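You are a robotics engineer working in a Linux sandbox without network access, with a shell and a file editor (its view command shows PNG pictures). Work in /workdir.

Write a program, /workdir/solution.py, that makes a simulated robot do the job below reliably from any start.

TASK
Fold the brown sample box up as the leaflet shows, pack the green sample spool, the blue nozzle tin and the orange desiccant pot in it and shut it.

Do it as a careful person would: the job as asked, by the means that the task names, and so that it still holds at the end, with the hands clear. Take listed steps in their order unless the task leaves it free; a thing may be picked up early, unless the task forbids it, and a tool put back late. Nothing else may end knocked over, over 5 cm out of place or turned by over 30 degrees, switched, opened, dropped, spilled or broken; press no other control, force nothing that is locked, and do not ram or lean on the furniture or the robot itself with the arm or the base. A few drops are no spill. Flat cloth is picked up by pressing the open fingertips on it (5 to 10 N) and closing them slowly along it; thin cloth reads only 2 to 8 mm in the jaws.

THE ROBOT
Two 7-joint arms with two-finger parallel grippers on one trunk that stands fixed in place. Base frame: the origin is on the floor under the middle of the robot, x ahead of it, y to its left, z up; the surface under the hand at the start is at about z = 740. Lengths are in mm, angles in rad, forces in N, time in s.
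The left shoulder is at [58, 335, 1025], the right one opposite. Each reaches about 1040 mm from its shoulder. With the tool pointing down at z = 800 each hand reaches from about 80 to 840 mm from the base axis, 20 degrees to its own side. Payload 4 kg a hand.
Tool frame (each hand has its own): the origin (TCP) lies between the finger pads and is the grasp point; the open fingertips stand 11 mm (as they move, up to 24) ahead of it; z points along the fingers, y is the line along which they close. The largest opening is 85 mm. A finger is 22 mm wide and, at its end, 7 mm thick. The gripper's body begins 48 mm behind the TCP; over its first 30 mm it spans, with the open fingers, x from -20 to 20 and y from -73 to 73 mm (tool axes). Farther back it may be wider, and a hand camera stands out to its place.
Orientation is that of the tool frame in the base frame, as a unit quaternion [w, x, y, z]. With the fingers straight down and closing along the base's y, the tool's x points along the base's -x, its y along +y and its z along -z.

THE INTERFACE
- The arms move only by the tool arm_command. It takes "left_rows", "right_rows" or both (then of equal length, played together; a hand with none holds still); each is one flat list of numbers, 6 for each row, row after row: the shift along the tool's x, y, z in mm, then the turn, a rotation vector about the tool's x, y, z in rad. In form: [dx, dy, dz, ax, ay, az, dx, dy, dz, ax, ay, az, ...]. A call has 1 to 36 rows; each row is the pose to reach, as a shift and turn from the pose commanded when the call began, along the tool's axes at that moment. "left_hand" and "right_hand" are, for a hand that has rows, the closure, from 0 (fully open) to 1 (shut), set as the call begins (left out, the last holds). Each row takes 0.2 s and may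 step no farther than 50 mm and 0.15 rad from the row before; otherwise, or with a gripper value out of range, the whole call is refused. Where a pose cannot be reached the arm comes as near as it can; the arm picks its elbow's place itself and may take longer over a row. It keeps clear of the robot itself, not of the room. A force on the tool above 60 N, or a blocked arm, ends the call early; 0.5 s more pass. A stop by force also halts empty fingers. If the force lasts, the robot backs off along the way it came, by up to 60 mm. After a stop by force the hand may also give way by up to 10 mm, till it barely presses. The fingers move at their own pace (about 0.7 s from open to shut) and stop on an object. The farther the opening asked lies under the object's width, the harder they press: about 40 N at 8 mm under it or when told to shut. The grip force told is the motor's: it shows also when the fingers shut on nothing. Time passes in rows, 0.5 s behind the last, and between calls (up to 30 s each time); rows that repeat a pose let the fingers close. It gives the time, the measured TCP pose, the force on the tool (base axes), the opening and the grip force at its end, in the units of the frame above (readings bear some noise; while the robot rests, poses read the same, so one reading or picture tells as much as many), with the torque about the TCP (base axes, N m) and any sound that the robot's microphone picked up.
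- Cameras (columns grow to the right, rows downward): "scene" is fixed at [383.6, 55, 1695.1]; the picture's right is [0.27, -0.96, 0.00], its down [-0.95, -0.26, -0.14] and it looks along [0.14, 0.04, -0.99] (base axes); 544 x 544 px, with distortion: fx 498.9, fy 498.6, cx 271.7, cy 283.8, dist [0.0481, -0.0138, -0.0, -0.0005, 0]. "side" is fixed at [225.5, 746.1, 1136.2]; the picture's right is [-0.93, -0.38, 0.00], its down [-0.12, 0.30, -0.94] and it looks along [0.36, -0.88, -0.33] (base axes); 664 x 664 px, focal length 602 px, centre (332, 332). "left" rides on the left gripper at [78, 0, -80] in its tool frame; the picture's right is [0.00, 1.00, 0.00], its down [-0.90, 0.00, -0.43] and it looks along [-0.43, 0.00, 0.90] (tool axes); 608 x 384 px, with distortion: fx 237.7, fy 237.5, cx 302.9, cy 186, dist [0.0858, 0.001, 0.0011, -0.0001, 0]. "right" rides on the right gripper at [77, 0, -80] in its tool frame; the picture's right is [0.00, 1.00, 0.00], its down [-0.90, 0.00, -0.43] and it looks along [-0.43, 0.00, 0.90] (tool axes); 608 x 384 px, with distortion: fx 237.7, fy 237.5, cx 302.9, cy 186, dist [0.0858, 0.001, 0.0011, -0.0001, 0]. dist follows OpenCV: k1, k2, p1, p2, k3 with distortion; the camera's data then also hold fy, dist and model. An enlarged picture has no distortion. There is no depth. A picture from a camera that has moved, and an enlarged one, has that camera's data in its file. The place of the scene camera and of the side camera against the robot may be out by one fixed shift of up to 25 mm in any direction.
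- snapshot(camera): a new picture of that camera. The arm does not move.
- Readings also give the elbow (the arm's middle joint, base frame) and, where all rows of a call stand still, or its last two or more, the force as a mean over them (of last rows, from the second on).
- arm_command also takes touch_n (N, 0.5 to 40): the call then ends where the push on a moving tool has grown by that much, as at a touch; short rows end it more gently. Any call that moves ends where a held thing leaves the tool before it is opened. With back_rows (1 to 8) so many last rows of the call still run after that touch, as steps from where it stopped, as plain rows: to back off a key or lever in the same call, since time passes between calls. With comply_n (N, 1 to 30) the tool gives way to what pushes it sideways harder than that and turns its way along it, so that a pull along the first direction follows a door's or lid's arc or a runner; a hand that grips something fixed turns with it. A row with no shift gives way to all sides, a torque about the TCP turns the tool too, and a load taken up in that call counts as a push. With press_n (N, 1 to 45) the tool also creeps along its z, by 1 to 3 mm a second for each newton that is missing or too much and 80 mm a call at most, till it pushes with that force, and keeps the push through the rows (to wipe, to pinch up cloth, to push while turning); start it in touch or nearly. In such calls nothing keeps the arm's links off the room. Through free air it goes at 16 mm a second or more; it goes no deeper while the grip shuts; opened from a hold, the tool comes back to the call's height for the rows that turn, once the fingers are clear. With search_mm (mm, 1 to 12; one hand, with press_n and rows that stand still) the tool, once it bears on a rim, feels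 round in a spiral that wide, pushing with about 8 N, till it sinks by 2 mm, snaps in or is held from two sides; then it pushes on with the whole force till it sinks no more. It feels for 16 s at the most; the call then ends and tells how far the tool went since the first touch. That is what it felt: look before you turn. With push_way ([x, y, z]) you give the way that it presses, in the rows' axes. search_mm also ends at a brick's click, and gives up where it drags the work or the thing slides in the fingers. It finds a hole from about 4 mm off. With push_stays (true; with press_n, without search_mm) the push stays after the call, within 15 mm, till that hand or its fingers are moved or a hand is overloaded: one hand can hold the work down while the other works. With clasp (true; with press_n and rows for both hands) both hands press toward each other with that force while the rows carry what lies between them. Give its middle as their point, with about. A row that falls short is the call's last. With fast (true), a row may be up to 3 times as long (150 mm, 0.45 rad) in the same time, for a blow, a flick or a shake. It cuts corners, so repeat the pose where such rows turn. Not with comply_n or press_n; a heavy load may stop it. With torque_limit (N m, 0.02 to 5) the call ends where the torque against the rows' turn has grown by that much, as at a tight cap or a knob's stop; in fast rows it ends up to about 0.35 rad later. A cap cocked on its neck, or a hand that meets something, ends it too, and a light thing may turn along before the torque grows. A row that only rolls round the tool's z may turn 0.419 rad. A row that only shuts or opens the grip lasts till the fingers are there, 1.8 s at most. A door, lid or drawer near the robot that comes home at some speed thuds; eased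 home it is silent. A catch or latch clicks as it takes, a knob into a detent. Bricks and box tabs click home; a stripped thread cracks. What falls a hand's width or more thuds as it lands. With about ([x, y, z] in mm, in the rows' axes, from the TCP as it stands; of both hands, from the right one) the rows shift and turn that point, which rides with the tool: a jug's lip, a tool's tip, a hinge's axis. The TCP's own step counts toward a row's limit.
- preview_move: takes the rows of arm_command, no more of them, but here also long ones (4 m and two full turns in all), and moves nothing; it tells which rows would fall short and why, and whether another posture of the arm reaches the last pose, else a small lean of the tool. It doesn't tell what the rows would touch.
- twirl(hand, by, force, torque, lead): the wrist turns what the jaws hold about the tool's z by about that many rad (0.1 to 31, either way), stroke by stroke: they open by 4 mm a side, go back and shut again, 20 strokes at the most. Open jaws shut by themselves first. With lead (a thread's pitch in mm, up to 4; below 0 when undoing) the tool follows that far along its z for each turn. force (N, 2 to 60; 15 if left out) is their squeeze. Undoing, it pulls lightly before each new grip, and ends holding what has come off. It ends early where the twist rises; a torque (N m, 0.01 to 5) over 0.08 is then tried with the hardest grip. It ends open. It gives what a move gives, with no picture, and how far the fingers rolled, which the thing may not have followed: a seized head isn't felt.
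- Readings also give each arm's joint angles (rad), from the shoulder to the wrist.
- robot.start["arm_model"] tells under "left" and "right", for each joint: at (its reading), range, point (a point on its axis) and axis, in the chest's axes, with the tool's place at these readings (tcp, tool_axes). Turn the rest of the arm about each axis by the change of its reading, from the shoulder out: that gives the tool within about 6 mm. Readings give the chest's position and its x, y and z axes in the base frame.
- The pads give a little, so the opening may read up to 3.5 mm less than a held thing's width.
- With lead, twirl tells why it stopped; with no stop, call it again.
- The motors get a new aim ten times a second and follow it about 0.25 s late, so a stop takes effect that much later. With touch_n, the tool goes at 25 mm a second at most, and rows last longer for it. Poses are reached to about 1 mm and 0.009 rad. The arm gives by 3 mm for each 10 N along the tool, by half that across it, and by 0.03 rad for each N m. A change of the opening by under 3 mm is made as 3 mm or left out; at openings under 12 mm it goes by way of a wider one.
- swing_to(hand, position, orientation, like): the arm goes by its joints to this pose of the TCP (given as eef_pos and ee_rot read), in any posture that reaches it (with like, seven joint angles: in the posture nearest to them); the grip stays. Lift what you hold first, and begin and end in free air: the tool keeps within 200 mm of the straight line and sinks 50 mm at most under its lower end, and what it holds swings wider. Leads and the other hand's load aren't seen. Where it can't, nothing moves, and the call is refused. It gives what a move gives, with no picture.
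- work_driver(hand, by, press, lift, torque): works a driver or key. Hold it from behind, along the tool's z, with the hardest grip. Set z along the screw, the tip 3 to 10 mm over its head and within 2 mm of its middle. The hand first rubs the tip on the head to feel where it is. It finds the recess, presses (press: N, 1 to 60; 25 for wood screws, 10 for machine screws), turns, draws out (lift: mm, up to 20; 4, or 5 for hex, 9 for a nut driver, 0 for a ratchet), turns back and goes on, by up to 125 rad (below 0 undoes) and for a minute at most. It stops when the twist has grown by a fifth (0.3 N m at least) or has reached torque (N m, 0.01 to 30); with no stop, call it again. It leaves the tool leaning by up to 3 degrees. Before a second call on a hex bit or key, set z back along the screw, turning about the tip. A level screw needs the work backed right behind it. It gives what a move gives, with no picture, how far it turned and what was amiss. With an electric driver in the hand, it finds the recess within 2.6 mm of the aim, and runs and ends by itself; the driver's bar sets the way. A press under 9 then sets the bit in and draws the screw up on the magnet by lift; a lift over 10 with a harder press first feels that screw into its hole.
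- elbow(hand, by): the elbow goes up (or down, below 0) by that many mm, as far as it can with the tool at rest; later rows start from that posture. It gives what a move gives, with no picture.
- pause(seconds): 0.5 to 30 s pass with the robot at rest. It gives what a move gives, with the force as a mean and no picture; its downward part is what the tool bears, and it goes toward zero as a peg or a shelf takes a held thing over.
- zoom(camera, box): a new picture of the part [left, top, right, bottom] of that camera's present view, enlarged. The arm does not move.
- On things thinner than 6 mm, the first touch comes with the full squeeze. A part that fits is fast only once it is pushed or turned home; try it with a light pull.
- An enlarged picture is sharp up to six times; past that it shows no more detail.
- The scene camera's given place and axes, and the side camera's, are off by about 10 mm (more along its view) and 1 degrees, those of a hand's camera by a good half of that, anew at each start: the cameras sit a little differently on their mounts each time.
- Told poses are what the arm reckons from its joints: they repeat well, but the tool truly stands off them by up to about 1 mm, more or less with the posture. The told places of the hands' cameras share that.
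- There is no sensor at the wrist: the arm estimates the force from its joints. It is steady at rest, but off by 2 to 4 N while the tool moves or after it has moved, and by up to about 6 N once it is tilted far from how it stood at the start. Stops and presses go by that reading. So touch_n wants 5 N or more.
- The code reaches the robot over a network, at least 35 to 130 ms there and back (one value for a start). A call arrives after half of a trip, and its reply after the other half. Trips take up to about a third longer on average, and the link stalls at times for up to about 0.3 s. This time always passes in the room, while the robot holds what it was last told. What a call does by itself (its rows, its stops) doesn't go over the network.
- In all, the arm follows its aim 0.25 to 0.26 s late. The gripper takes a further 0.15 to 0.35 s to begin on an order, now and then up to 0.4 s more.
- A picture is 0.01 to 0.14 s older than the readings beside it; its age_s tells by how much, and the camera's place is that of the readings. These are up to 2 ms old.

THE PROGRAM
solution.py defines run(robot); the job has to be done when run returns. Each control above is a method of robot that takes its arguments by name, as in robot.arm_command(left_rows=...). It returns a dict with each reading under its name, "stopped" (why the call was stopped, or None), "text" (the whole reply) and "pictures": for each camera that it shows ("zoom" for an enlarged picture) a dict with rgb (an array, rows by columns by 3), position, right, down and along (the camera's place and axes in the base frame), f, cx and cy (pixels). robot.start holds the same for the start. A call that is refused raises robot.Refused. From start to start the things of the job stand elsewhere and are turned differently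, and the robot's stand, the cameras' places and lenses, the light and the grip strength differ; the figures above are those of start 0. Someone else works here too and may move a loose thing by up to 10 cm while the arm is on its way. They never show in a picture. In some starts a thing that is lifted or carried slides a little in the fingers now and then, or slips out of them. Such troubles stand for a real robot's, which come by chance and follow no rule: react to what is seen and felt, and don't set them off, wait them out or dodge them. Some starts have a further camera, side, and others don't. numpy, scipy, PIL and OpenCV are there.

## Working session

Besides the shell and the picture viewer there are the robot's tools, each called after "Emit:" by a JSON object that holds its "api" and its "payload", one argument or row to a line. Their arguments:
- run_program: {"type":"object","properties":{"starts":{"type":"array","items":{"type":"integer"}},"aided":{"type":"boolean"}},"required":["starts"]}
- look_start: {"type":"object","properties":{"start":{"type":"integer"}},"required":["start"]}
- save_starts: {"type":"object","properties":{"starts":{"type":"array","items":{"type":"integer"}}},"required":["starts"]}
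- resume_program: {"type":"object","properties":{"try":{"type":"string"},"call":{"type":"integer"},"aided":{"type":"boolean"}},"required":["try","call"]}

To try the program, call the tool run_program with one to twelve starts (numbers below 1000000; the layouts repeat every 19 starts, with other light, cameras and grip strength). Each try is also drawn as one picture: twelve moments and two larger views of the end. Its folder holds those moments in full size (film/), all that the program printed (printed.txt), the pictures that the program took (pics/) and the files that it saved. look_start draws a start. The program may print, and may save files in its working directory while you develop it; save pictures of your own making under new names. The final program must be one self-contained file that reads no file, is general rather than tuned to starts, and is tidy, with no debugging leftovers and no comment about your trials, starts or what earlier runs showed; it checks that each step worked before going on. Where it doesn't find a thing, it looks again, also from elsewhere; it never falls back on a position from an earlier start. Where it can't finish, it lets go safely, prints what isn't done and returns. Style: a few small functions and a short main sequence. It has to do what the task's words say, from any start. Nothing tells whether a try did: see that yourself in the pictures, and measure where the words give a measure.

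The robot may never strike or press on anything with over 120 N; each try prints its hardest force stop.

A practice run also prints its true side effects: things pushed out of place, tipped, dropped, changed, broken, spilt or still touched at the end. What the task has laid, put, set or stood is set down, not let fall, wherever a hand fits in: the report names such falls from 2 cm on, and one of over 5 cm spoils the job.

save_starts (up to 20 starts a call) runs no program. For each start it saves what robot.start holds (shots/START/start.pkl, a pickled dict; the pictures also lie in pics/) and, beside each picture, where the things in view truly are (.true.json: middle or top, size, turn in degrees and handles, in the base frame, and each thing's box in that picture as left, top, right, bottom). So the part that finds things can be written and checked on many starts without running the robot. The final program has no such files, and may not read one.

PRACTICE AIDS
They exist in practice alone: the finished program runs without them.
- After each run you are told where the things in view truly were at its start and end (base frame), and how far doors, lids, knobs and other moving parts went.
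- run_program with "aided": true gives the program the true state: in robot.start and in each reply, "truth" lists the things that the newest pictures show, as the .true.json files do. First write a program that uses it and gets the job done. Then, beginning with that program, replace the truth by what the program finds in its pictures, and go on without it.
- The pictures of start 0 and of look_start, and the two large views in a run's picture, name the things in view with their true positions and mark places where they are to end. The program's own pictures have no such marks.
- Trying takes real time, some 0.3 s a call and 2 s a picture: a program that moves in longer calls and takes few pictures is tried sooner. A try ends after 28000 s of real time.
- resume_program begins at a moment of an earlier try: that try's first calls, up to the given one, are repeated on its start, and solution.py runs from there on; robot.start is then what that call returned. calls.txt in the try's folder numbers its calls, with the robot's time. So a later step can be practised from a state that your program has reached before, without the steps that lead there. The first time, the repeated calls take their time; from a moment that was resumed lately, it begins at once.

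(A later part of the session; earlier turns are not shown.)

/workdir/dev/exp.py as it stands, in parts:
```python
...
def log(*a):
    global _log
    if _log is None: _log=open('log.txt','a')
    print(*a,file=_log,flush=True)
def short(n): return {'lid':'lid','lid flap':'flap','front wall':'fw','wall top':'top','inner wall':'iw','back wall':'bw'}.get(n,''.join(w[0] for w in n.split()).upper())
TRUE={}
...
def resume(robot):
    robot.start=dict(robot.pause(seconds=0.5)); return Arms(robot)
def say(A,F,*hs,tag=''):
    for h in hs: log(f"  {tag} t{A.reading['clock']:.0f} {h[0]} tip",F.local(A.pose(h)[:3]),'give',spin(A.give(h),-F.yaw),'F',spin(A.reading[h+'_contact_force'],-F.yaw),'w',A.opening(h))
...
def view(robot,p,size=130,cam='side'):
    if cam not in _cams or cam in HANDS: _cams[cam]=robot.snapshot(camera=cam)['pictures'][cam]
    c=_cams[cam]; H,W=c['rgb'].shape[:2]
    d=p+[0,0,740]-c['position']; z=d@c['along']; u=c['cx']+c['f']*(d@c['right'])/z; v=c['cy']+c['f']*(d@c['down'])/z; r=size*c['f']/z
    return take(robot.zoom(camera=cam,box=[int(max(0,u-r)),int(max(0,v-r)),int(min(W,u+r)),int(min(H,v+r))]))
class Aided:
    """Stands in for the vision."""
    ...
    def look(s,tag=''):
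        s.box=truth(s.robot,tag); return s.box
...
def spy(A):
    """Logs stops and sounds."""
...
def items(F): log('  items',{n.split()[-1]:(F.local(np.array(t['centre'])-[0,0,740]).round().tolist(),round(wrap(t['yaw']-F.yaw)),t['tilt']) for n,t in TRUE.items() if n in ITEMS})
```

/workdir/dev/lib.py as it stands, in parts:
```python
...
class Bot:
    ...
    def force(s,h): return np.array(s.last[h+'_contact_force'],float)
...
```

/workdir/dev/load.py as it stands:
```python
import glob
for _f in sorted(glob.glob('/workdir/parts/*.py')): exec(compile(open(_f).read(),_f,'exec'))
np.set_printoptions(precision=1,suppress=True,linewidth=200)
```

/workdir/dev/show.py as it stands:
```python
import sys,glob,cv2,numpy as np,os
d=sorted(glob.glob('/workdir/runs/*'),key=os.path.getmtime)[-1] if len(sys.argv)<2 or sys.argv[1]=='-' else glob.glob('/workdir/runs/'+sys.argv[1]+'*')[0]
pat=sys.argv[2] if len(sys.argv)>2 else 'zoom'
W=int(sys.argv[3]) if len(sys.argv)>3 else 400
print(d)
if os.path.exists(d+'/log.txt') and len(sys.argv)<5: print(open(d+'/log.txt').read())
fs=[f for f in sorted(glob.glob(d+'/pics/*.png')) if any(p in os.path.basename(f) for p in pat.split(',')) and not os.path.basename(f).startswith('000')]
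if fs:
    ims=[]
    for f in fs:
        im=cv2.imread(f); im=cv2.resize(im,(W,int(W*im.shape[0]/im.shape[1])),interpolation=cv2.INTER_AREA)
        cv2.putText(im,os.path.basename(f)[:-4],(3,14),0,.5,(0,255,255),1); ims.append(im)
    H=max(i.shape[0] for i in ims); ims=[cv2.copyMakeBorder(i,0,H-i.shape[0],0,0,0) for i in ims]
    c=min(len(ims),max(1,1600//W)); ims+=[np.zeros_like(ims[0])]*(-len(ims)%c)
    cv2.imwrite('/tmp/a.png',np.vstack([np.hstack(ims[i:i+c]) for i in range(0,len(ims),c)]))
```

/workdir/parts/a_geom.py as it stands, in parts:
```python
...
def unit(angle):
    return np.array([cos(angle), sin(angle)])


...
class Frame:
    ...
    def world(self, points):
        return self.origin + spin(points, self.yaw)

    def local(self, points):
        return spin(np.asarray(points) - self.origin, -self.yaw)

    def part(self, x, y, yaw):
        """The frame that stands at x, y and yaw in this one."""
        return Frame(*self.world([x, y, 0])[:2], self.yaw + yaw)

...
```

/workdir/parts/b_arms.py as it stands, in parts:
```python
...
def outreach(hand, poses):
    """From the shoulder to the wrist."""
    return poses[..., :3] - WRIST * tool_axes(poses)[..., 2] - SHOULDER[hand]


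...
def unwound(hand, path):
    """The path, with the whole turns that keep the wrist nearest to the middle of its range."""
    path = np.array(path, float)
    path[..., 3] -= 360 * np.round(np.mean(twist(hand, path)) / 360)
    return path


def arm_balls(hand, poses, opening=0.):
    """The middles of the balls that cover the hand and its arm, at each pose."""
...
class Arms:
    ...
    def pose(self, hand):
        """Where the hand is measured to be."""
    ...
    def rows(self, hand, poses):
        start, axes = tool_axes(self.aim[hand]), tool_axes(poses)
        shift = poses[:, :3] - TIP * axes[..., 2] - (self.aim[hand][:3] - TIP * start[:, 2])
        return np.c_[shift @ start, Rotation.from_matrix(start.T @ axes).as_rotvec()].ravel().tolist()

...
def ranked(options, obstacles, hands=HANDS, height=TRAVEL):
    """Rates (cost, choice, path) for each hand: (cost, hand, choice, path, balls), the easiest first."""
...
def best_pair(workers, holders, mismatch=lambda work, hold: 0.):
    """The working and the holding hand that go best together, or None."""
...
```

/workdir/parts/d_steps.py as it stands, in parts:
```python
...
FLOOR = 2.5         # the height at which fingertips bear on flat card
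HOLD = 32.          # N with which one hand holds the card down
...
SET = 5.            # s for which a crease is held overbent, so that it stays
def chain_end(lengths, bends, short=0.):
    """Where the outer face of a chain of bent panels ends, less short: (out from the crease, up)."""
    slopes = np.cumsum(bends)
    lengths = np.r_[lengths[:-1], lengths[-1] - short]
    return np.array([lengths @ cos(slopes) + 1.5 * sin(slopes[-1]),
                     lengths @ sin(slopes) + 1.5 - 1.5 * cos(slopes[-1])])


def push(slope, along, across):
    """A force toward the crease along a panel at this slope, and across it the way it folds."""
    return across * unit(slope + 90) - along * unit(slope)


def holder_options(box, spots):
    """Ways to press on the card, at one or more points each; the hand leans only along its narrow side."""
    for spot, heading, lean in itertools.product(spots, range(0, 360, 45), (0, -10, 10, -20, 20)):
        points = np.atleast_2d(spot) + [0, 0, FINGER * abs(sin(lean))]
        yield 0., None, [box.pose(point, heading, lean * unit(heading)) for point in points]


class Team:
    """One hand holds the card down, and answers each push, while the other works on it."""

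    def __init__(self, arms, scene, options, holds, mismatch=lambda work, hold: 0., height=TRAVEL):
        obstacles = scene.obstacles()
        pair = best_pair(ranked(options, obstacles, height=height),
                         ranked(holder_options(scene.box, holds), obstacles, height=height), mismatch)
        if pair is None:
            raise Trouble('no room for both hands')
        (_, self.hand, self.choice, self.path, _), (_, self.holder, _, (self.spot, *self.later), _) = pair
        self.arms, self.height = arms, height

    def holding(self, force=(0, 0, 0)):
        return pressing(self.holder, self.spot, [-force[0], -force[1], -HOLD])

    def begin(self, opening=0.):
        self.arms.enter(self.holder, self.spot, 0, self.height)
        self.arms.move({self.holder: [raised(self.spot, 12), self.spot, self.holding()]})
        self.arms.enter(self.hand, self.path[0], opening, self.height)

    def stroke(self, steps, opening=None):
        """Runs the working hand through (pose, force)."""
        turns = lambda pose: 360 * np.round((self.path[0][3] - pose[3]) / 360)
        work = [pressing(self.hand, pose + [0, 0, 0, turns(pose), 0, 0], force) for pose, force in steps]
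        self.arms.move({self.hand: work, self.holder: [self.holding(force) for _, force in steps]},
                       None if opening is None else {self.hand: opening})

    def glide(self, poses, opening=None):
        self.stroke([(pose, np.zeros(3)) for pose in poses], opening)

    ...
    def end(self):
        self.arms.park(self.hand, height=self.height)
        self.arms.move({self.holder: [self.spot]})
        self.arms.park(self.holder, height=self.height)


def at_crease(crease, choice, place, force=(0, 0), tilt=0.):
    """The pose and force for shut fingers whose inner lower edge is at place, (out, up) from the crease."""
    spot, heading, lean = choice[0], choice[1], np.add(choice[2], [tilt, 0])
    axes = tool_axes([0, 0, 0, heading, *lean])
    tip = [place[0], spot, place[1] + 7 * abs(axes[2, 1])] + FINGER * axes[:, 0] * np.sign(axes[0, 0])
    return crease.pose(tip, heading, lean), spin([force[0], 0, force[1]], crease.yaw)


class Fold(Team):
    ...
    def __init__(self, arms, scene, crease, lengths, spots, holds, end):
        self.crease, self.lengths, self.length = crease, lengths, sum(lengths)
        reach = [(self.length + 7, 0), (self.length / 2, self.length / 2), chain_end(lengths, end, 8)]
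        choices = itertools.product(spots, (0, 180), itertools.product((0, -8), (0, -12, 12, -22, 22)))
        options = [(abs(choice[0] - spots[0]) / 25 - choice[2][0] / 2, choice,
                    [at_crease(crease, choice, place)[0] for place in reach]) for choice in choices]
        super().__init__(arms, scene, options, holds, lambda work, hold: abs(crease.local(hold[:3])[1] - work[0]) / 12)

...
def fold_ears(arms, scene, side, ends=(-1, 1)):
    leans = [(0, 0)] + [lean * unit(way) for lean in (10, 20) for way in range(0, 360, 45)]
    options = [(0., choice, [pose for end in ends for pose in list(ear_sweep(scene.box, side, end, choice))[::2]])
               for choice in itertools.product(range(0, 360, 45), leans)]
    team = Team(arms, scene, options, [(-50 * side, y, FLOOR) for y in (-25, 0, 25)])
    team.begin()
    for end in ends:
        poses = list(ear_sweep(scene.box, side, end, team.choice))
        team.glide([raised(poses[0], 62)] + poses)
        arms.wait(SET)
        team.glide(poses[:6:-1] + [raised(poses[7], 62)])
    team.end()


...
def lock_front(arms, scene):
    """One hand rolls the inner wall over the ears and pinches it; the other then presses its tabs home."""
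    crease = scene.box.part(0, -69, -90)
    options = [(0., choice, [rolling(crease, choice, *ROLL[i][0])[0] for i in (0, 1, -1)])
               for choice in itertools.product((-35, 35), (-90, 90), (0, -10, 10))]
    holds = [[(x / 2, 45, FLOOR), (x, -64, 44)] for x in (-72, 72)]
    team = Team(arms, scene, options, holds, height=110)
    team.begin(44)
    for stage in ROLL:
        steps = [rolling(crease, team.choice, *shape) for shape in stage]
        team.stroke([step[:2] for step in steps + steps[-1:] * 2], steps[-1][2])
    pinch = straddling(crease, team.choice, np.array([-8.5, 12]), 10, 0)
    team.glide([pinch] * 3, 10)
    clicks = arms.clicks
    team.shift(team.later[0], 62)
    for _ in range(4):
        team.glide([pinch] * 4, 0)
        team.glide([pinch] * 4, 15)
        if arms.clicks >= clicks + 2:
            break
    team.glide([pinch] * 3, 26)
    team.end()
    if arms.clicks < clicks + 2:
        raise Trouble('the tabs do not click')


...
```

View /tmp/a.png

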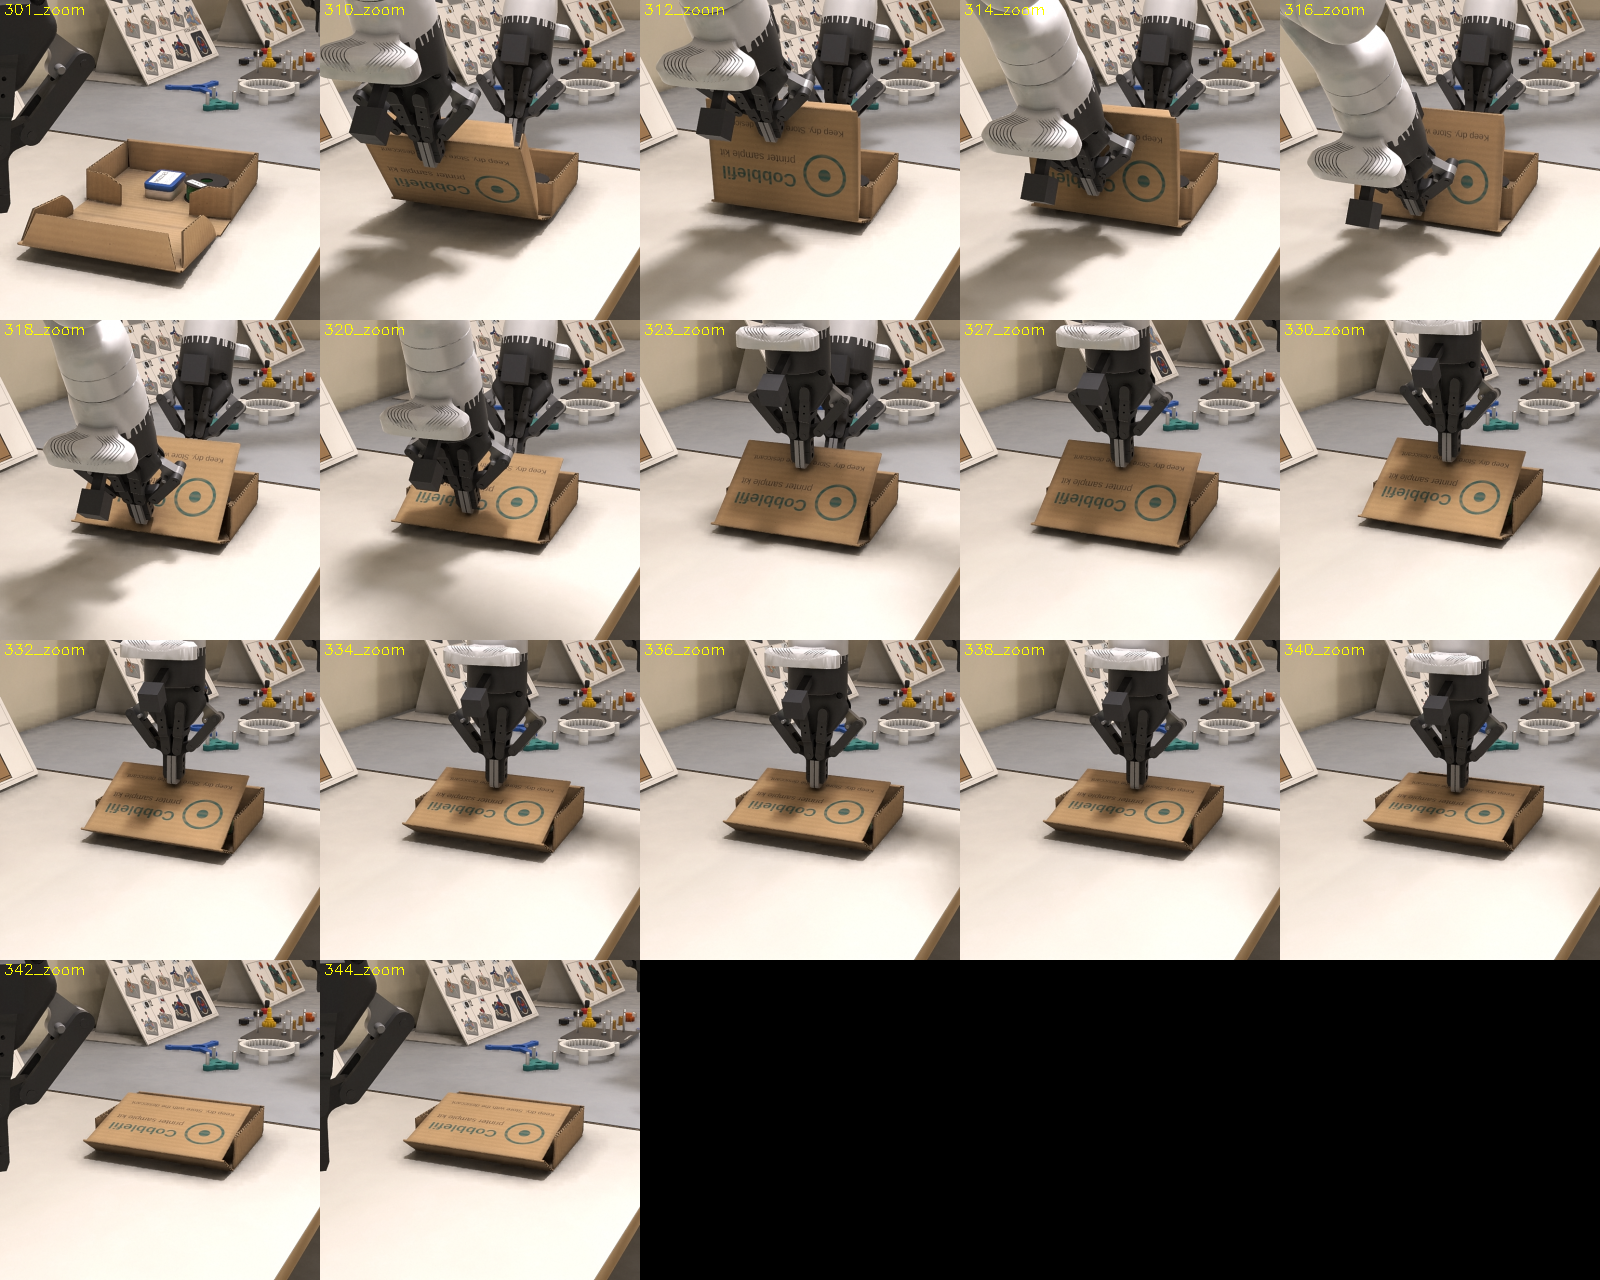

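```bash
cd /workdir
python - <<'EOF'
p='parts/d_steps.py'; s=open(p).read()
s=s.replace('''    def __init__(self, arms, scene, options, holds, mismatch=lambda work, hold: 0., height=TRAVEL):
        obstacles = scene.obstacles()
        pair = best_pair(ranked(options, obstacles, height=height),
                         ranked(holder_options(scene.box, holds), obstacles, height=height), mismatch)''',
'''    def __init__(self, arms, scene, options, holds, mismatch=lambda work, hold: 0., height=TRAVEL, weight=HOLD):
        obstacles = scene.obstacles()
        pair = best_pair(ranked(options, obstacles, height=height), ranked(holds, obstacles, height=height), mismatch)''')
s=s.replace("self.arms, self.height = arms, height","self.arms, self.height, self.weight = arms, height, weight")
s=s.replace("[-force[0], -force[1], -HOLD]","[-force[0], -force[1], -self.weight]")
s=s.replace("def holder_options(box, spots):","def holder_options(box, spots, leans=(0, -10, 10, -20, 20)):").replace("range(0, 360, 45), (0, -10, 10, -20, 20)):","range(0, 360, 45), leans):")
s=s.replace("super().__init__(arms, scene, options, holds, lambda","super().__init__(arms, scene, options, holder_options(scene.box, holds), lambda")
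s=s.replace("Team(arms, scene, options, [(-50 * side, y, FLOOR) for y in (-25, 0, 25)])","Team(arms, scene, options, holder_options(scene.box, [(-50 * side, y, FLOOR) for y in (-25, 0, 25)]))")
s=s.replace("Team(arms, scene, options, holds, height=110)","Team(arms, scene, options, holder_options(scene.box, holds), height=110)")
s+='''

BACK = 41.2         # the back wall's height
OVER_LID = 185.     # the fingertips cross the raised lid at this height


def on_wing(crease, choice, bend, off=0.):
    """The pose of jaws on a wing when the back wall stands at this angle, or drawn off it."""
    spot, heading = choice
    slope = bend * 0.8
    out, up = chain_end([BACK, 62], [bend, slope - bend]) + 17 * unit(slope + 90) + off * unit(slope + 47)
    return crease.pose([out, spot, up], heading, (43 - slope, 0))


def raise_back(arms, scene):
    """Swings the back wall up by a wing, which keeps the lid's crease straight."""
    crease = scene.box.part(0, 69, 90)
    options = [(0., choice, [on_wing(crease, choice, bend) for bend in (0, 45, 90)])
               for choice in itertools.product((-84, 84), [180])]
    holds = holder_options(scene.box, [(x, -40, FLOOR) for x in (-60, -30, 0, 30, 60)], (0, -8, 8))
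    team = Team(arms, scene, options, holds, height=OVER_LID)
    team.begin(30)
    team.glide([team.path[0]])
    team.glide([team.path[0]] * 4, 0)
    team.glide([on_wing(crease, team.choice, bend) for bend in range(0, 91, 6)])
    arms.wait(SET)
    team.glide([on_wing(crease, team.choice, bend) for bend in range(90, 50, -6)])
    team.glide([on_wing(crease, team.choice, 54)] * 4, 30)
    team.glide([on_wing(crease, team.choice, 54, 40)])
    team.end()


# Bends of the back wall and the lid, how far from its crease the lid is pushed, the hand's lean and the push.
CLOSE = [(45, -12, 125, 35, 0), (52, 2, 110, 35, 0), (58, 14, 105, 35, 1), (63, 24, 95, 35, 1), (68, 24, 55, 35, 1),
         (76, 22, 25, 32, 2), (84, 24, 15, 25, 3), (90, 35, 15, 18, 4), (90, 50, 15, 10, 4), (90, 65, 15, 4, 5),
         (90, 78, 16, 0, 5), (90, 86, 20, 0, 5), (90, 89, 45, 0, 3), (90, 90, 80, 0, 2), (90, 91, 112, 0, 2)]


def closing(crease, choice, wall, lid, reach, tilt, force):
    return at_crease(crease, choice, chain_end([BACK, reach], [wall, lid]), push(wall + lid, 0, force), tilt)


def shut_lid(arms, scene):
    """One hand backs the front wall while the other rolls the lid over its crease and presses it home."""
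    crease, front = scene.box.part(0, 69, 90), scene.box.part(0, -69, -90)
    options = [(0., choice, [closing(crease, choice, *CLOSE[i])[0] for i in (0, 3, 6, 10, -1)])
               for choice in itertools.product([0], [0], [(0, 0), (0, -10), (0, 10)])]
    stops = [(0., None, [at_crease(front, (0, 0, (28, aside)), (3, 28))[0]]) for aside in (0, -10, 10)]
    team = Team(arms, scene, options, stops, height=OVER_LID, weight=0)
    team.begin()
    return team, crease
'''
open(p,'w').write(s)
EOF
cat > solution.py <<'EOF'
import sys; sys.path.insert(0,'/workdir/dev')
from exp import *
def run(robot):
    A=spy(resume(robot)); S=Aided(robot); F=S.box
    def lk(t):
        say(A,F,*HANDS,tag=t); new=view(robot,F.world([0,70,60]),190); b=TRUE['brown sample box']
        log('    ',b['centre'],b['yaw'],b['tilt'],{short(n):new[n]['now'] for n in ('back wall','lid','lid flap','left lid wing','right lid wing','left back ear','right back ear','wall top') if n in new})
    w=A.wait
    def wait(s): w(s); lk('wait')
    A.wait=wait
    raise_back(A,S); F=S.look(); lk('raised')
    T,crease=shut_lid(A,S); lk('begun')
    for i,j in ((0,4),(4,7),(7,9),(9,11),(11,12),(12,13),(13,15)):
        T.stroke([closing(crease,T.choice,*c) for c in CLOSE[i:j]]); lk(str(CLOSE[j-1]))
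    T.stroke([closing(crease,T.choice,90,92,112,0,8)]*2); A.wait(5)
    T.height=95; T.end(); lk('off'); A.wait(10)
EOF
```

```text
(no output)
```

Emit:
{"api": "resume_program", "payload": {
  "try": "049_start10",
  "call": 211,
  "aided": true
}}

```text
start 10: the program ran to its end; ended at 589 s after 49 calls; force stops 0; side effects: none; picture: runs/054_start10/film.png
truly, at the start (base frame, mm): brown sample box middle [417.0, 4.0, 741.0], turned -88.0 degrees; green sample spool middle [490.0, 235.0, 752.0], turned 70.0 degrees; brown sample box inside top [419.0, 4.0, 743.0], turned -88.0 degrees; blue nozzle tin middle [339.0, -200.0, 750.0], turned 106.0 degrees; orange desiccant pot middle [449.0, -205.0, 754.0], turned -25.0 degrees; brown sample box left back ear middle [502.0, 119.0, 741.0], turned to 0.0 degrees (shut 90.0, open 0.0); brown sample box left lid wing middle [590.0, 112.0, 741.0], turned to 0.0 degrees (shut 90.0, open 0.0); brown sample box left side middle [413.0, 116.0, 741.0], turned to 0.0 degrees (shut 90.0, open 0.0); brown sample box right back ear middle [510.0, -105.0, 741.0], turned to 0.0 degrees (shut 90.0, open 0.0); brown sample box back wall middle [507.0, 7.0, 741.0], turned to -0.0 degrees (shut 90.0, open 0.0); brown sample box lid middle [591.0, 10.0, 741.0], turned to -0.0 degrees (shut 90.0, open 0.0); brown sample box right side middle [421.0, -108.0, 741.0], turned to 0.0 degrees (shut 90.0, open 0.0); brown sample box right lid wing middle [597.0, -92.0, 741.0], turned to 0.0 degrees (shut 90.0, open 0.0); brown sample box lid flap middle [671.0, 13.0, 741.0], turned to 0.0 degrees (shut 90.0, open 0.0); brown sample box right front ear middle [329.0, -111.0, 741.0], turned to -0.0 degrees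 (shut 90.0, open 0.0); brown sample box left front ear middle [322.0, 113.0, 741.0], turned to -0.0 degrees (shut 90.0, open 0.0)
truly, at the end (base frame, mm): brown sample box middle [461.0, -97.0, 741.0], turned 8.0 degrees; green sample spool middle [421.0, -115.0, 755.0], turned 179.0 degrees; brown sample box inside top [460.0, -95.0, 743.0], turned 8.0 degrees; blue nozzle tin middle [468.0, -85.0, 753.0], turned -83.0 degrees; orange desiccant pot middle [314.0, -369.0, 754.0], turned -168.0 degrees; yellow cloth middle [512.0, 529.0, 758.0], its own corners [[441.0, 600.0, 743.0], [511.0, 522.0, 743.0], [637.0, 484.0, 743.0], [444.0, 516.0, 743.0]], 25% lying open; brown sample box wall top middle [469.0, -162.0, 783.0], turned to 80.5 degrees (shut 90.0, open 0.0); brown sample box front wall middle [470.0, -166.0, 762.0], turned to 89.4 degrees (shut 90.0, open 0.0); brown sample box inner wall middle [469.0, -159.0, 763.0], turned to 98.3 degrees (shut 90.0, open 0.0); planet carrier middle [569.0, -546.0, 758.0], turned -81.0 degrees; brown sample box left side middle [369.0, -109.0, 762.0], turned to 88.2 degrees (shut 90.0, open 0.0); brown sample box lid flap middle [457.0, -72.0, 877.0], turned to 101.2 degrees (shut 90.0, open 0.0); brown sample box left lid wing middle [370.0, -56.0, 826.0], turned to 101.3 degrees (shut 90.0, open 0.0); ring gear middle [529.0, -672.0, 754.0], turned -108.0 degrees; brown sample box left back ear middle [384.0, -47.0, 763.0], turned to 103.4 degrees (shut 90.0, open 0.0); brown sample box lid middle [452.0, -31.0, 830.0], turned to 66.9 degrees (shut 90.0, open 0.0)
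truly, parts that move: brown sample box left back ear turns from 90 (shut) to 0 (open) degrees: 0 at the start, 0 to 172 on the way, 103.4 at the end; brown sample box left lid wing turns from 90 (shut) to 0 (open) degrees: 0 at the start, 0 to 127.9 on the way, 101.3 at the end; brown sample box left side turns from 90 (shut) to 0 (open) degrees: 0 at the start, 0 to 89.3 on the way, 88.2 at the end; brown sample box right back ear turns from 90 (shut) to 0 (open) degrees: 0 at the start, 0 to 172 on the way, 103.4 at the end; brown sample box back wall turns from 90 (shut) to 0 (open) degrees: -0 at the start, -0 to 87.8 on the way, 87.8 at the end; brown sample box lid turns from 90 (shut) to 0 (open) degrees: -0 at the start, -1.7 to 117.1 on the way, 66.9 at the end; brown sample box right side turns from 90 (shut) to 0 (open) degrees: 0 at the start, 0 to 91.7 on the way, 88.2 at the end; brown sample box right lid wing turns from 90 (shut) to 0 (open) degrees: 0 at the start, 0 to 128.3 on the way, 100.2 at the end
```

```bash
cd /workdir && python dev/show.py - zoom 320 | grep -v ' r tip'; tail -2 $(ls -dt runs/* | head -1)/calls.txt
```

```text
/workdir/runs/054_start10
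 BOX [462.0, -95.0, 742.0] 6.0 0 fw=89 iw=89 LLW=101 LS=89 flap=101 RFE=90 top=90
  wait t528 l tip [-85.6  74.4 107.1] give [-1.6  0.9  0.7] F [-1.   2.3 -4.4] w 2.7
     [463.0, -96.0, 742.0] 6.0 0 {'bw': 78.1, 'lid': -1.5, 'flap': 101.4, 'LLW': 90.6, 'LBE': 88.5, 'RBE': 88.7, 'top': 89.8}
 BOX [463.0, -95.0, 741.0] 5.0 0 fw=89 iw=89 LBE=84 LLW=91 LS=89 lid=-1 flap=101 RLW=100 top=90
  raised t540 l tip [-69.9 502.9 185. ] give [-0.4 -0.1  0. ] F [ 1.1 -0.7  0.4] w 29.9
     [463.0, -95.0, 741.0] 5.0 0 {'lid': -0.8, 'flap': 101.4, 'LLW': 90.6, 'RLW': 100.1, 'top': 89.7}
  begun t555 l tip [  0.1 212.5 186.2] give [-0.4 -0.3  1.2] F [-0.1 -1.5  0.2] w 0.0
     [463.0, -95.0, 741.0] 5.0 0 {'lid': -0.8, 'flap': 101.4, 'LLW': 90.6, 'RLW': 100.1, 'LBE': 83.9, 'RBE': 85.1, 'top': 89.7}
  (63, 24, 95, 35, 1) t557 l tip [  1.6 102.5 129.9] give [ 0.9 -0.   2. ] F [-0.1 -0.5  6.5] w 0.0
     [464.0, -98.0, 742.0] 5.0 0 {'bw': 6.3, 'lid': 88.6, 'flap': 102.3, 'LLW': 90.6, 'RLW': 100.1, 'LBE': 81.3, 'top': 89.7}
  (84, 24, 15, 25, 3) t558 l tip [ 5.5 86.7 64.2] give [ 5.   8.5 10.5] F [-2.4 14.7 23.2] w 0.0
     [465.0, -102.0, 741.0] 5.0 0 {'bw': 32.3, 'lid': 82.4, 'flap': 101.7, 'LLW': 91.3, 'RLW': 100.2, 'LBE': 99.6, 'RBE': 95.0, 'top': 89.4}
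  (90, 50, 15, 10, 4) t560 l tip [ 6.3 81.3 66.6] give [ 6.5 13.5 15.1] F [-0.9 26.1 32.1] w 0.0
     [467.0, -106.0, 741.0] 5.0 0 {'bw': 34.6, 'lid': 82.0, 'flap': 101.7, 'LLW': 92.0, 'RLW': 100.2, 'LBE': 115.6, 'RBE': 104.6, 'top': 89.4}
  (90, 78, 16, 0, 5) t561 l tip [ 0.5 65.  47.1] give [1.2 0.3 1.1] F [-0.5  0.1  4.6] w 0.0
     [462.0, -96.0, 741.0] 7.0 0 {'bw': 44.1, 'lid': 116.3, 'flap': 101.4, 'LLW': 108.8, 'RLW': 109.5, 'LBE': 168.6, 'RBE': 169.1, 'top': 89.3}
  (90, 86, 20, 0, 5) t562 l tip [ 0.4 61.5 45.5] give [1.2 0.7 1.6] F [1.  1.7 5.1] w 0.0
     [462.0, -96.0, 741.0] 7.0 0 {'bw': 47.7, 'lid': 117.1, 'flap': 101.4, 'LLW': 107.1, 'RLW': 107.4, 'LBE': 171.4, 'RBE': 172.0, 'top': 89.3}
  (90, 89, 45, 0, 3) t562 l tip [ 1.4 39.2 48.1] give [1.9 3.6 3.7] F [0.7 5.8 7.8] w 0.0
     [463.0, -100.0, 741.0] 7.0 0 {'bw': 52.2, 'lid': 116.1, 'flap': 101.3, 'LLW': 108.6, 'RLW': 108.5, 'LBE': 172.0, 'RBE': 172.0, 'top': 89.2}
  (90, 91, 112, 0, 2) t564 l tip [  1.6 -28.5  46.4] give [1.9 3.  4.3] F [0.5 4.2 8.9] w 0.0
     [463.0, -100.0, 741.0] 7.0 0 {'bw': 87.2, 'lid': 91.4, 'flap': 101.4, 'LLW': 119.0, 'RLW': 119.4, 'LBE': 172.0, 'top': 88.8}
  wait t570 l tip [  1.2 -29.4  40.8] give [2.3 0.5 4.9] F [4.2 0.  8.1] w 0.0
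     [462.0, -99.0, 741.0] 7.0 0 {'bw': 87.8, 'lid': 94.1, 'flap': 101.3, 'LLW': 127.9, 'RLW': 128.3, 'LBE': 172.0, 'top': 80.6}
  off t578 l tip [-69.8 503.1 170.3] give [-0.4  0.2  0.3] F [-0.1 -0.4  0.4] w 0.0
     [461.0, -97.0, 741.0] 8.0 0 {'lid': 66.9, 'flap': 101.2, 'LLW': 101.3, 'LBE': 103.4, 'top': 80.5}
  wait t589 l tip [-69.8 503.2 170.3] give [-0.3  0.3  0.3] F [-0.  -0.4  0.1] w 0.0
     [461.0, -97.0, 741.0] 8.0 0 {'lid': 66.9, 'flap': 101.2, 'LLW': 101.3, 'LBE': 103.4, 'top': 80.5}

259 588.6 s pause
260 588.8 s zoom
```

View /tmp/a.png

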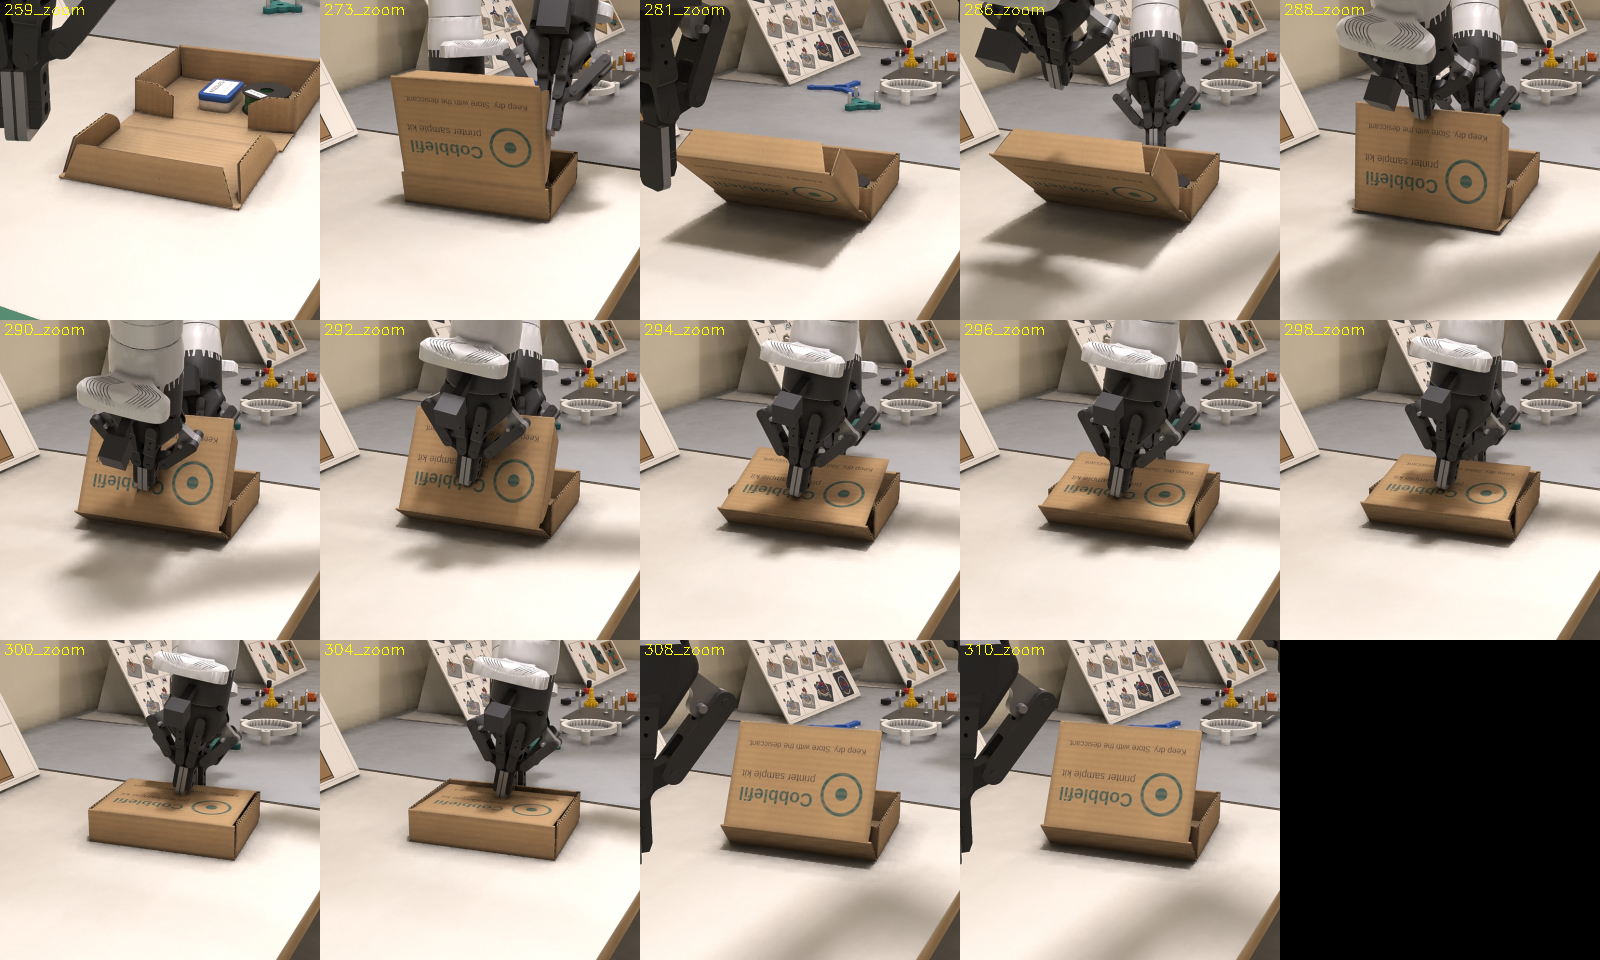

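```bash
cd /workdir
python - <<'EOF'
p='parts/d_steps.py'; s=open(p).read()
old=s[s.index("def on_wing"):s.index("def raise_back")]
new='''def on_wing(crease, choice, bend, off=0.):
    """The pose of jaws on a wing when the back wall stands at this angle, or drawn off it."""
    spot, heading = choice
    lean = 38 - 0.8 * bend
    out, up = chain_end([BACK + 62], [bend]) + 18 * unit(bend + 90) + off * unit(90 - lean)
    return crease.pose([out, spot, up], heading, (lean, 0)) 


'''.replace(" \n","\n")
s=s.replace(old,new)
old=s[s.index("CLOSE = ["):s.index("def closing")]
new='''CLOSE = [(16, 0, 145, 45, 0), (20, 0, 104, 45, 0), (30, 0, 104, 45, 0), (40, 0, 104, 45, 0), (50, 3, 104, 48, 0),
         (55, 14, 100, 50, 1), (57, 14, 50, 50, 1), (62, 5, 0, 50, 1), (75, 0, -4, 40, 2), (90, 0, -4, 30, 4),
         (90, 12, 10, 25, 3), (90, 30, 15, 18, 3), (90, 50, 15, 10, 4), (90, 65, 15, 4, 4),
         (90, 78, 16, 0, 5), (90, 86, 20, 0, 5), (90, 89, 45, 0, 3), (90, 90, 80, 0, 2), (90, 91, 112, 0, 2)]


'''
s=s.replace(old,new).replace("for i in (0, 3, 6, 10, -1)]","for i in (0, 5, 7, 9, 14, -1)]")
open(p,'w').write(s)
s=open('solution.py').read()
s=s.replace("((0,4),(4,7),(7,9),(9,11),(11,12),(12,13),(13,15))","((0,6),(6,8),(8,10),(10,12),(12,13),(13,14),(14,15),(15,16),(16,19))")
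s=s.replace("T.stroke([closing(crease,T.choice,*c) for c in CLOSE[i:j]])","T.stroke([closing(crease,T.choice,*c) for c in CLOSE[i:j]])")
open('solution.py','w').write(s)
EOF
```

```text
(no output)
```

Emit:
{"api": "resume_program", "payload": {
  "try": "049_start10",
  "call": 211,
  "aided": true
}}

```text
start 10: the program crashed; ended at 518 s after 9 calls; force stops 0; side effects: kit box is still touched; kit box left dust is still touched; picture: runs/055_start10/film.png
truly, at the start (base frame, mm): brown sample box middle [417.0, 4.0, 741.0], turned -88.0 degrees; green sample spool middle [490.0, 235.0, 752.0], turned 70.0 degrees; brown sample box inside top [419.0, 4.0, 743.0], turned -88.0 degrees; blue nozzle tin middle [339.0, -200.0, 750.0], turned 106.0 degrees; orange desiccant pot middle [449.0, -205.0, 754.0], turned -25.0 degrees; brown sample box left back ear middle [502.0, 119.0, 741.0], turned to 0.0 degrees (shut 90.0, open 0.0); brown sample box left lid wing middle [590.0, 112.0, 741.0], turned to 0.0 degrees (shut 90.0, open 0.0); brown sample box left side middle [413.0, 116.0, 741.0], turned to 0.0 degrees (shut 90.0, open 0.0); brown sample box right back ear middle [510.0, -105.0, 741.0], turned to 0.0 degrees (shut 90.0, open 0.0); brown sample box back wall middle [507.0, 7.0, 741.0], turned to -0.0 degrees (shut 90.0, open 0.0); brown sample box lid middle [591.0, 10.0, 741.0], turned to -0.0 degrees (shut 90.0, open 0.0); brown sample box right side middle [421.0, -108.0, 741.0], turned to 0.0 degrees (shut 90.0, open 0.0); brown sample box right lid wing middle [597.0, -92.0, 741.0], turned to 0.0 degrees (shut 90.0, open 0.0); brown sample box lid flap middle [671.0, 13.0, 741.0], turned to 0.0 degrees (shut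 90.0, open 0.0); brown sample box right front ear middle [329.0, -111.0, 741.0], turned to -0.0 degrees (shut 90.0, open 0.0); brown sample box left front ear middle [322.0, 113.0, 741.0], turned to -0.0 degrees (shut 90.0, open 0.0)
truly, at the end (base frame, mm): brown sample box middle [462.0, -96.0, 742.0], turned 6.0 degrees; green sample spool middle [415.0, -89.0, 755.0], turned 156.0 degrees; brown sample box inside top [462.0, -94.0, 743.0], turned 6.0 degrees; blue nozzle tin middle [469.0, -85.0, 753.0], turned -84.0 degrees; orange desiccant pot middle [314.0, -369.0, 754.0], turned -168.0 degrees; brown sample box left lid wing middle [366.0, -12.0, 848.0], turned to 90.7 degrees (shut 90.0, open 0.0); brown sample box right front ear middle [535.0, -154.0, 762.0], turned to 89.5 degrees (shut 90.0, open 0.0); brown sample box right side middle [553.0, -86.0, 762.0], turned to 90.0 degrees (shut 90.0, open 0.0); brown sample box inner wall middle [469.0, -158.0, 763.0], turned to 89.2 degrees (shut 90.0, open 0.0); brown sample box front wall middle [470.0, -165.0, 762.0], turned to 89.3 degrees (shut 90.0, open 0.0); brown sample box wall top middle [469.0, -162.0, 783.0], turned to 89.8 degrees (shut 90.0, open 0.0); brown sample box lid middle [451.0, 11.0, 840.0], turned to -1.1 degrees (shut 90.0, open 0.0); brown sample box lid flap middle [450.0, 19.0, 902.0], turned to 101.4 degrees (shut 90.0, open 0.0); brown sample box left back ear middle [387.0, -37.0, 763.0], turned to 87.6 degrees (shut 90.0, open 0.0); brown sample box right back ear middle [523.0, -22.0, 762.0], turned to 88.0 degrees (shut 90.0, open 0.0); brown sample box left side middle [371.0, -106.0, 763.0], turned to 88.9 degrees (shut 90.0, open 0.0)
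truly, parts that move: brown sample box left back ear turns from 90 (shut) to 0 (open) degrees: 0 at the start, 0 to 87.6 on the way, 87.6 at the end; brown sample box left lid wing turns from 90 (shut) to 0 (open) degrees: 0 at the start, 0 to 101.3 on the way, 90.7 at the end; brown sample box left side turns from 90 (shut) to 0 (open) degrees: 0 at the start, 0 to 89.3 on the way, 88.9 at the end; brown sample box right back ear turns from 90 (shut) to 0 (open) degrees: 0 at the start, 0 to 88 on the way, 88 at the end; brown sample box back wall turns from 90 (shut) to 0 (open) degrees: -0 at the start, -0 to 0.1 on the way, 0.1 at the end; brown sample box lid turns from 90 (shut) to 0 (open) degrees: -0 at the start, -1.1 to -0 on the way, -1.1 at the end; brown sample box right side turns from 90 (shut) to 0 (open) degrees: 0 at the start, 0 to 91.7 on the way, 90 at the end; brown sample box right lid wing turns from 90 (shut) to 0 (open) degrees: 0 at the start, 0 to 100.1 on the way, 100.1 at the end
Traceback (most recent call last):
  File "solution.py", line 11, in run
    raise_back(A,S); F=S.look(); lk('raised')
    ~~~~~~~~~~^^^^^
  File "/workdir/parts/d_steps.py", line 340, in raise_back
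    team.glide([on_wing(crease, team.choice, bend) for bend in range(0, 91, 6)])
    ~~~~~~~~~~^^^^^^^^^^^^^^^^^^^^^^^^^^^^^^^^^^^^^^^^^^^^^^^^^^^^^^^^^^^^^^^^^^
  File "/workdir/parts/d_steps.py", line 56, in glide
    self.stroke([(pose, np.zeros(3)) for pose in poses], opening)
    ~~~~~~~~~~~^^^^^^^^^^^^^^^^^^^^^^^^^^^^^^^^^^^^^^^^^^^^^^^^^^
  File "/workdir/parts/d_steps.py", line 52, in stroke
    self.arms.move({self.hand: work, self.holder: [self.holding(force) for _, force in steps]},
    ~~~~~~~~~~~~~~^^^^^^^^^^^^^^^^^^^^^^^^^^^^^^^^^^^^^^^^^^^^^^^^^^^^^^^^^^^^^^^^^^^^^^^^^^^^^
  File "/workdir/parts/b_arms.py", line 131, in move
    raise Trouble(stop or 'a pose is out of reach')
load.Trouble: a pose is out of reach
```

```bash
cd /workdir && python dev/show.py - zoom 320 | grep -v ' r tip'; tail -2 $(ls -dt runs/* | head -1)/calls.txt
```

```text
/workdir/runs/055_start10
 BOX [462.0, -95.0, 742.0] 6.0 0 fw=89 iw=89 LLW=101 LS=89 flap=101 RFE=90 top=90
  t518  [] []

219 514.2 s arm_command
220 518.0 s arm_command
```

View /tmp/a.png

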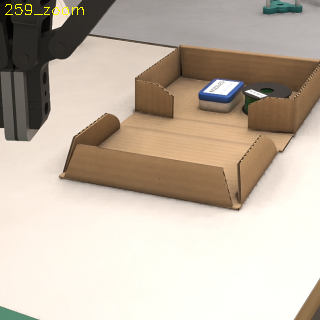

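```bash
cd /workdir && cp solution.py /tmp/sol_lid.py && cat > solution.py <<'EOF'
import sys; sys.path.insert(0,'/workdir/dev')
from exp import *
def run(robot):
    A=resume(robot); S=Aided(robot); F=S.box
    crease = F.part(0, 69, 90)
    options = [(0., choice, [on_wing(crease, choice, bend) for bend in (0, 45, 90)]) for choice in itertools.product((-84, 84), [180])]
    holds = holder_options(F, [(x, -40, FLOOR) for x in (-60, -30, 0, 30, 60)], (0, -8, 8))
    T = Team(A, S, options, holds, height=OVER_LID)
    log(T.hand,T.choice,F.local(T.spot[:3]),T.spot[3:])
    ps=unwound(T.hand,[on_wing(crease,T.choice,b) for b in range(0,91,10)])
    log([round(gap(arm_balls(T.hand,p[None]),arm_balls(T.holder,T.spot[None]),RADII)) for p in ps], np.linalg.norm(outreach(T.hand,ps),axis=1))
    r=robot.preview_move(**{T.hand+'_rows':A.rows(T.hand,ps),T.holder+'_rows':A.rows(T.holder,np.array([T.spot]*len(ps)))})
    log(r['text']); log({k:v for k,v in r.items() if k not in('text','truth')})
    r=robot.preview_move(**{T.hand+'_rows':A.rows(T.hand,ps)})
    log(r['text'])
EOF
```

```text
(no output)
```

Emit:
{"api": "resume_program", "payload": {
  "try": "049_start10",
  "call": 211,
  "aided": true
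}}

```text
start 10: the program ran to its end; ended at 497 s after 4 calls; force stops 0; side effects: none; picture: runs/056_start10/film.png
truly, at the start (base frame, mm): brown sample box middle [417.0, 4.0, 741.0], turned -88.0 degrees; green sample spool middle [490.0, 235.0, 752.0], turned 70.0 degrees; brown sample box inside top [419.0, 4.0, 743.0], turned -88.0 degrees; blue nozzle tin middle [339.0, -200.0, 750.0], turned 106.0 degrees; orange desiccant pot middle [449.0, -205.0, 754.0], turned -25.0 degrees; brown sample box left back ear middle [502.0, 119.0, 741.0], turned to 0.0 degrees (shut 90.0, open 0.0); brown sample box left lid wing middle [590.0, 112.0, 741.0], turned to 0.0 degrees (shut 90.0, open 0.0); brown sample box left side middle [413.0, 116.0, 741.0], turned to 0.0 degrees (shut 90.0, open 0.0); brown sample box right back ear middle [510.0, -105.0, 741.0], turned to 0.0 degrees (shut 90.0, open 0.0); brown sample box back wall middle [507.0, 7.0, 741.0], turned to -0.0 degrees (shut 90.0, open 0.0); brown sample box lid middle [591.0, 10.0, 741.0], turned to -0.0 degrees (shut 90.0, open 0.0); brown sample box right side middle [421.0, -108.0, 741.0], turned to 0.0 degrees (shut 90.0, open 0.0); brown sample box right lid wing middle [597.0, -92.0, 741.0], turned to 0.0 degrees (shut 90.0, open 0.0); brown sample box lid flap middle [671.0, 13.0, 741.0], turned to 0.0 degrees (shut 90.0, open 0.0); brown sample box right front ear middle [329.0, -111.0, 741.0], turned to -0.0 degrees (shut 90.0, open 0.0); brown sample box left front ear middle [322.0, 113.0, 741.0], turned to -0.0 degrees (shut 90.0, open 0.0)
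truly, at the end (base frame, mm): brown sample box middle [462.0, -95.0, 742.0], turned 6.0 degrees; green sample spool middle [414.0, -88.0, 755.0], turned 156.0 degrees; brown sample box inside top [462.0, -94.0, 743.0], turned 6.0 degrees; blue nozzle tin middle [469.0, -85.0, 753.0], turned -85.0 degrees; orange desiccant pot middle [314.0, -369.0, 754.0], turned -168.0 degrees; yellow cloth middle [512.0, 529.0, 758.0], its own corners [[441.0, 600.0, 743.0], [511.0, 522.0, 743.0], [637.0, 484.0, 743.0], [444.0, 516.0, 743.0]], 25% lying open; brown sample box wall top middle [469.0, -161.0, 783.0], turned to 89.8 degrees (shut 90.0, open 0.0); brown sample box front wall middle [469.0, -164.0, 762.0], turned to 89.3 degrees (shut 90.0, open 0.0); brown sample box inner wall middle [468.0, -157.0, 762.0], turned to 89.2 degrees (shut 90.0, open 0.0); planet carrier middle [569.0, -546.0, 758.0], turned -81.0 degrees; brown sample box lid flap middle [437.0, 138.0, 757.0], turned to 101.4 degrees (shut 90.0, open 0.0); brown sample box left side middle [371.0, -105.0, 762.0], turned to 89.3 degrees (shut 90.0, open 0.0); brown sample box right front ear middle [534.0, -154.0, 761.0], turned to 89.5 degrees (shut 90.0, open 0.0); ring gear middle [529.0, -672.0, 754.0], turned -108.0 degrees; brown sample box left lid wing middle [360.0, 72.0, 756.0], turned to 101.3 degrees (shut 90.0, open 0.0); brown sample box lid middle [444.0, 78.0, 742.0], turned to 0.0 degrees (shut 90.0, open 0.0)
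truly, parts that move: brown sample box left back ear turns from 90 (shut) to 0 (open) degrees: 0 at the start, 0 to 0 on the way, 0 at the end; brown sample box left lid wing turns from 90 (shut) to 0 (open) degrees: 0 at the start, 0 to 101.3 on the way, 101.3 at the end; brown sample box left side turns from 90 (shut) to 0 (open) degrees: 0 at the start, 0 to 89.3 on the way, 89.3 at the end; brown sample box right back ear turns from 90 (shut) to 0 (open) degrees: 0 at the start, 0 to 0 on the way, 0 at the end; brown sample box back wall turns from 90 (shut) to 0 (open) degrees: -0 at the start, -0 to -0 on the way, -0 at the end; brown sample box lid turns from 90 (shut) to 0 (open) degrees: -0 at the start, -0 to -0 on the way, 0 at the end; brown sample box right side turns from 90 (shut) to 0 (open) degrees: 0 at the start, 0 to 0 on the way, 0 at the end; brown sample box right lid wing turns from 90 (shut) to 0 (open) degrees: 0 at the start, 0 to 0 on the way, 0 at the end
```

```bash
cd /workdir && python dev/show.py - none; ls runs/055_start10; tail -30 runs/055_start10/printed.txt | head -5
```

```text
/workdir/runs/056_start10
 BOX [462.0, -95.0, 742.0] 6.0 0 fw=89 iw=89 LLW=101 LS=89 flap=101 RFE=90 top=90
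left (84, 180) [ 60. -40.   4.] [6.  8.  0.8]
[196, 186, 168, 150, 133, 107, 50, 4, -6, 13] [288.1 307.1 338.2 377.9 423.3 471.8 521.9 572.2 621.7 669.6]
left hand would fall short: row 1, 2, 3, 4, 5, 6, 7, 8, 9, 10 (row 1: joint 7 at its end (1 is at the shoulder); short by 46.0 mm and 0.384 rad; another posture of the arm reaches the last pose)
{'stopped': None, 'left hand would fall short': 'row 1, 2, 3, 4, 5, 6, 7, 8, 9, 10 (row 1: joint 7 at its end (1 is at the shoulder); short by 46.0 mm and 0.384 rad; another posture of the arm reaches the last pose)', 'pictures': {}}
left hand would fall short: row 1, 2, 3, 4, 5, 6, 7, 8, 9, 10 (row 1: joint 7 at its end (1 is at the shoulder); short by 46.0 mm and 0.384 rad; another posture of the arm reaches the last pose)

calls.txt
film
film.png
log.txt
pics
printed.txt
solution.py
Traceback (most recent call last):
```

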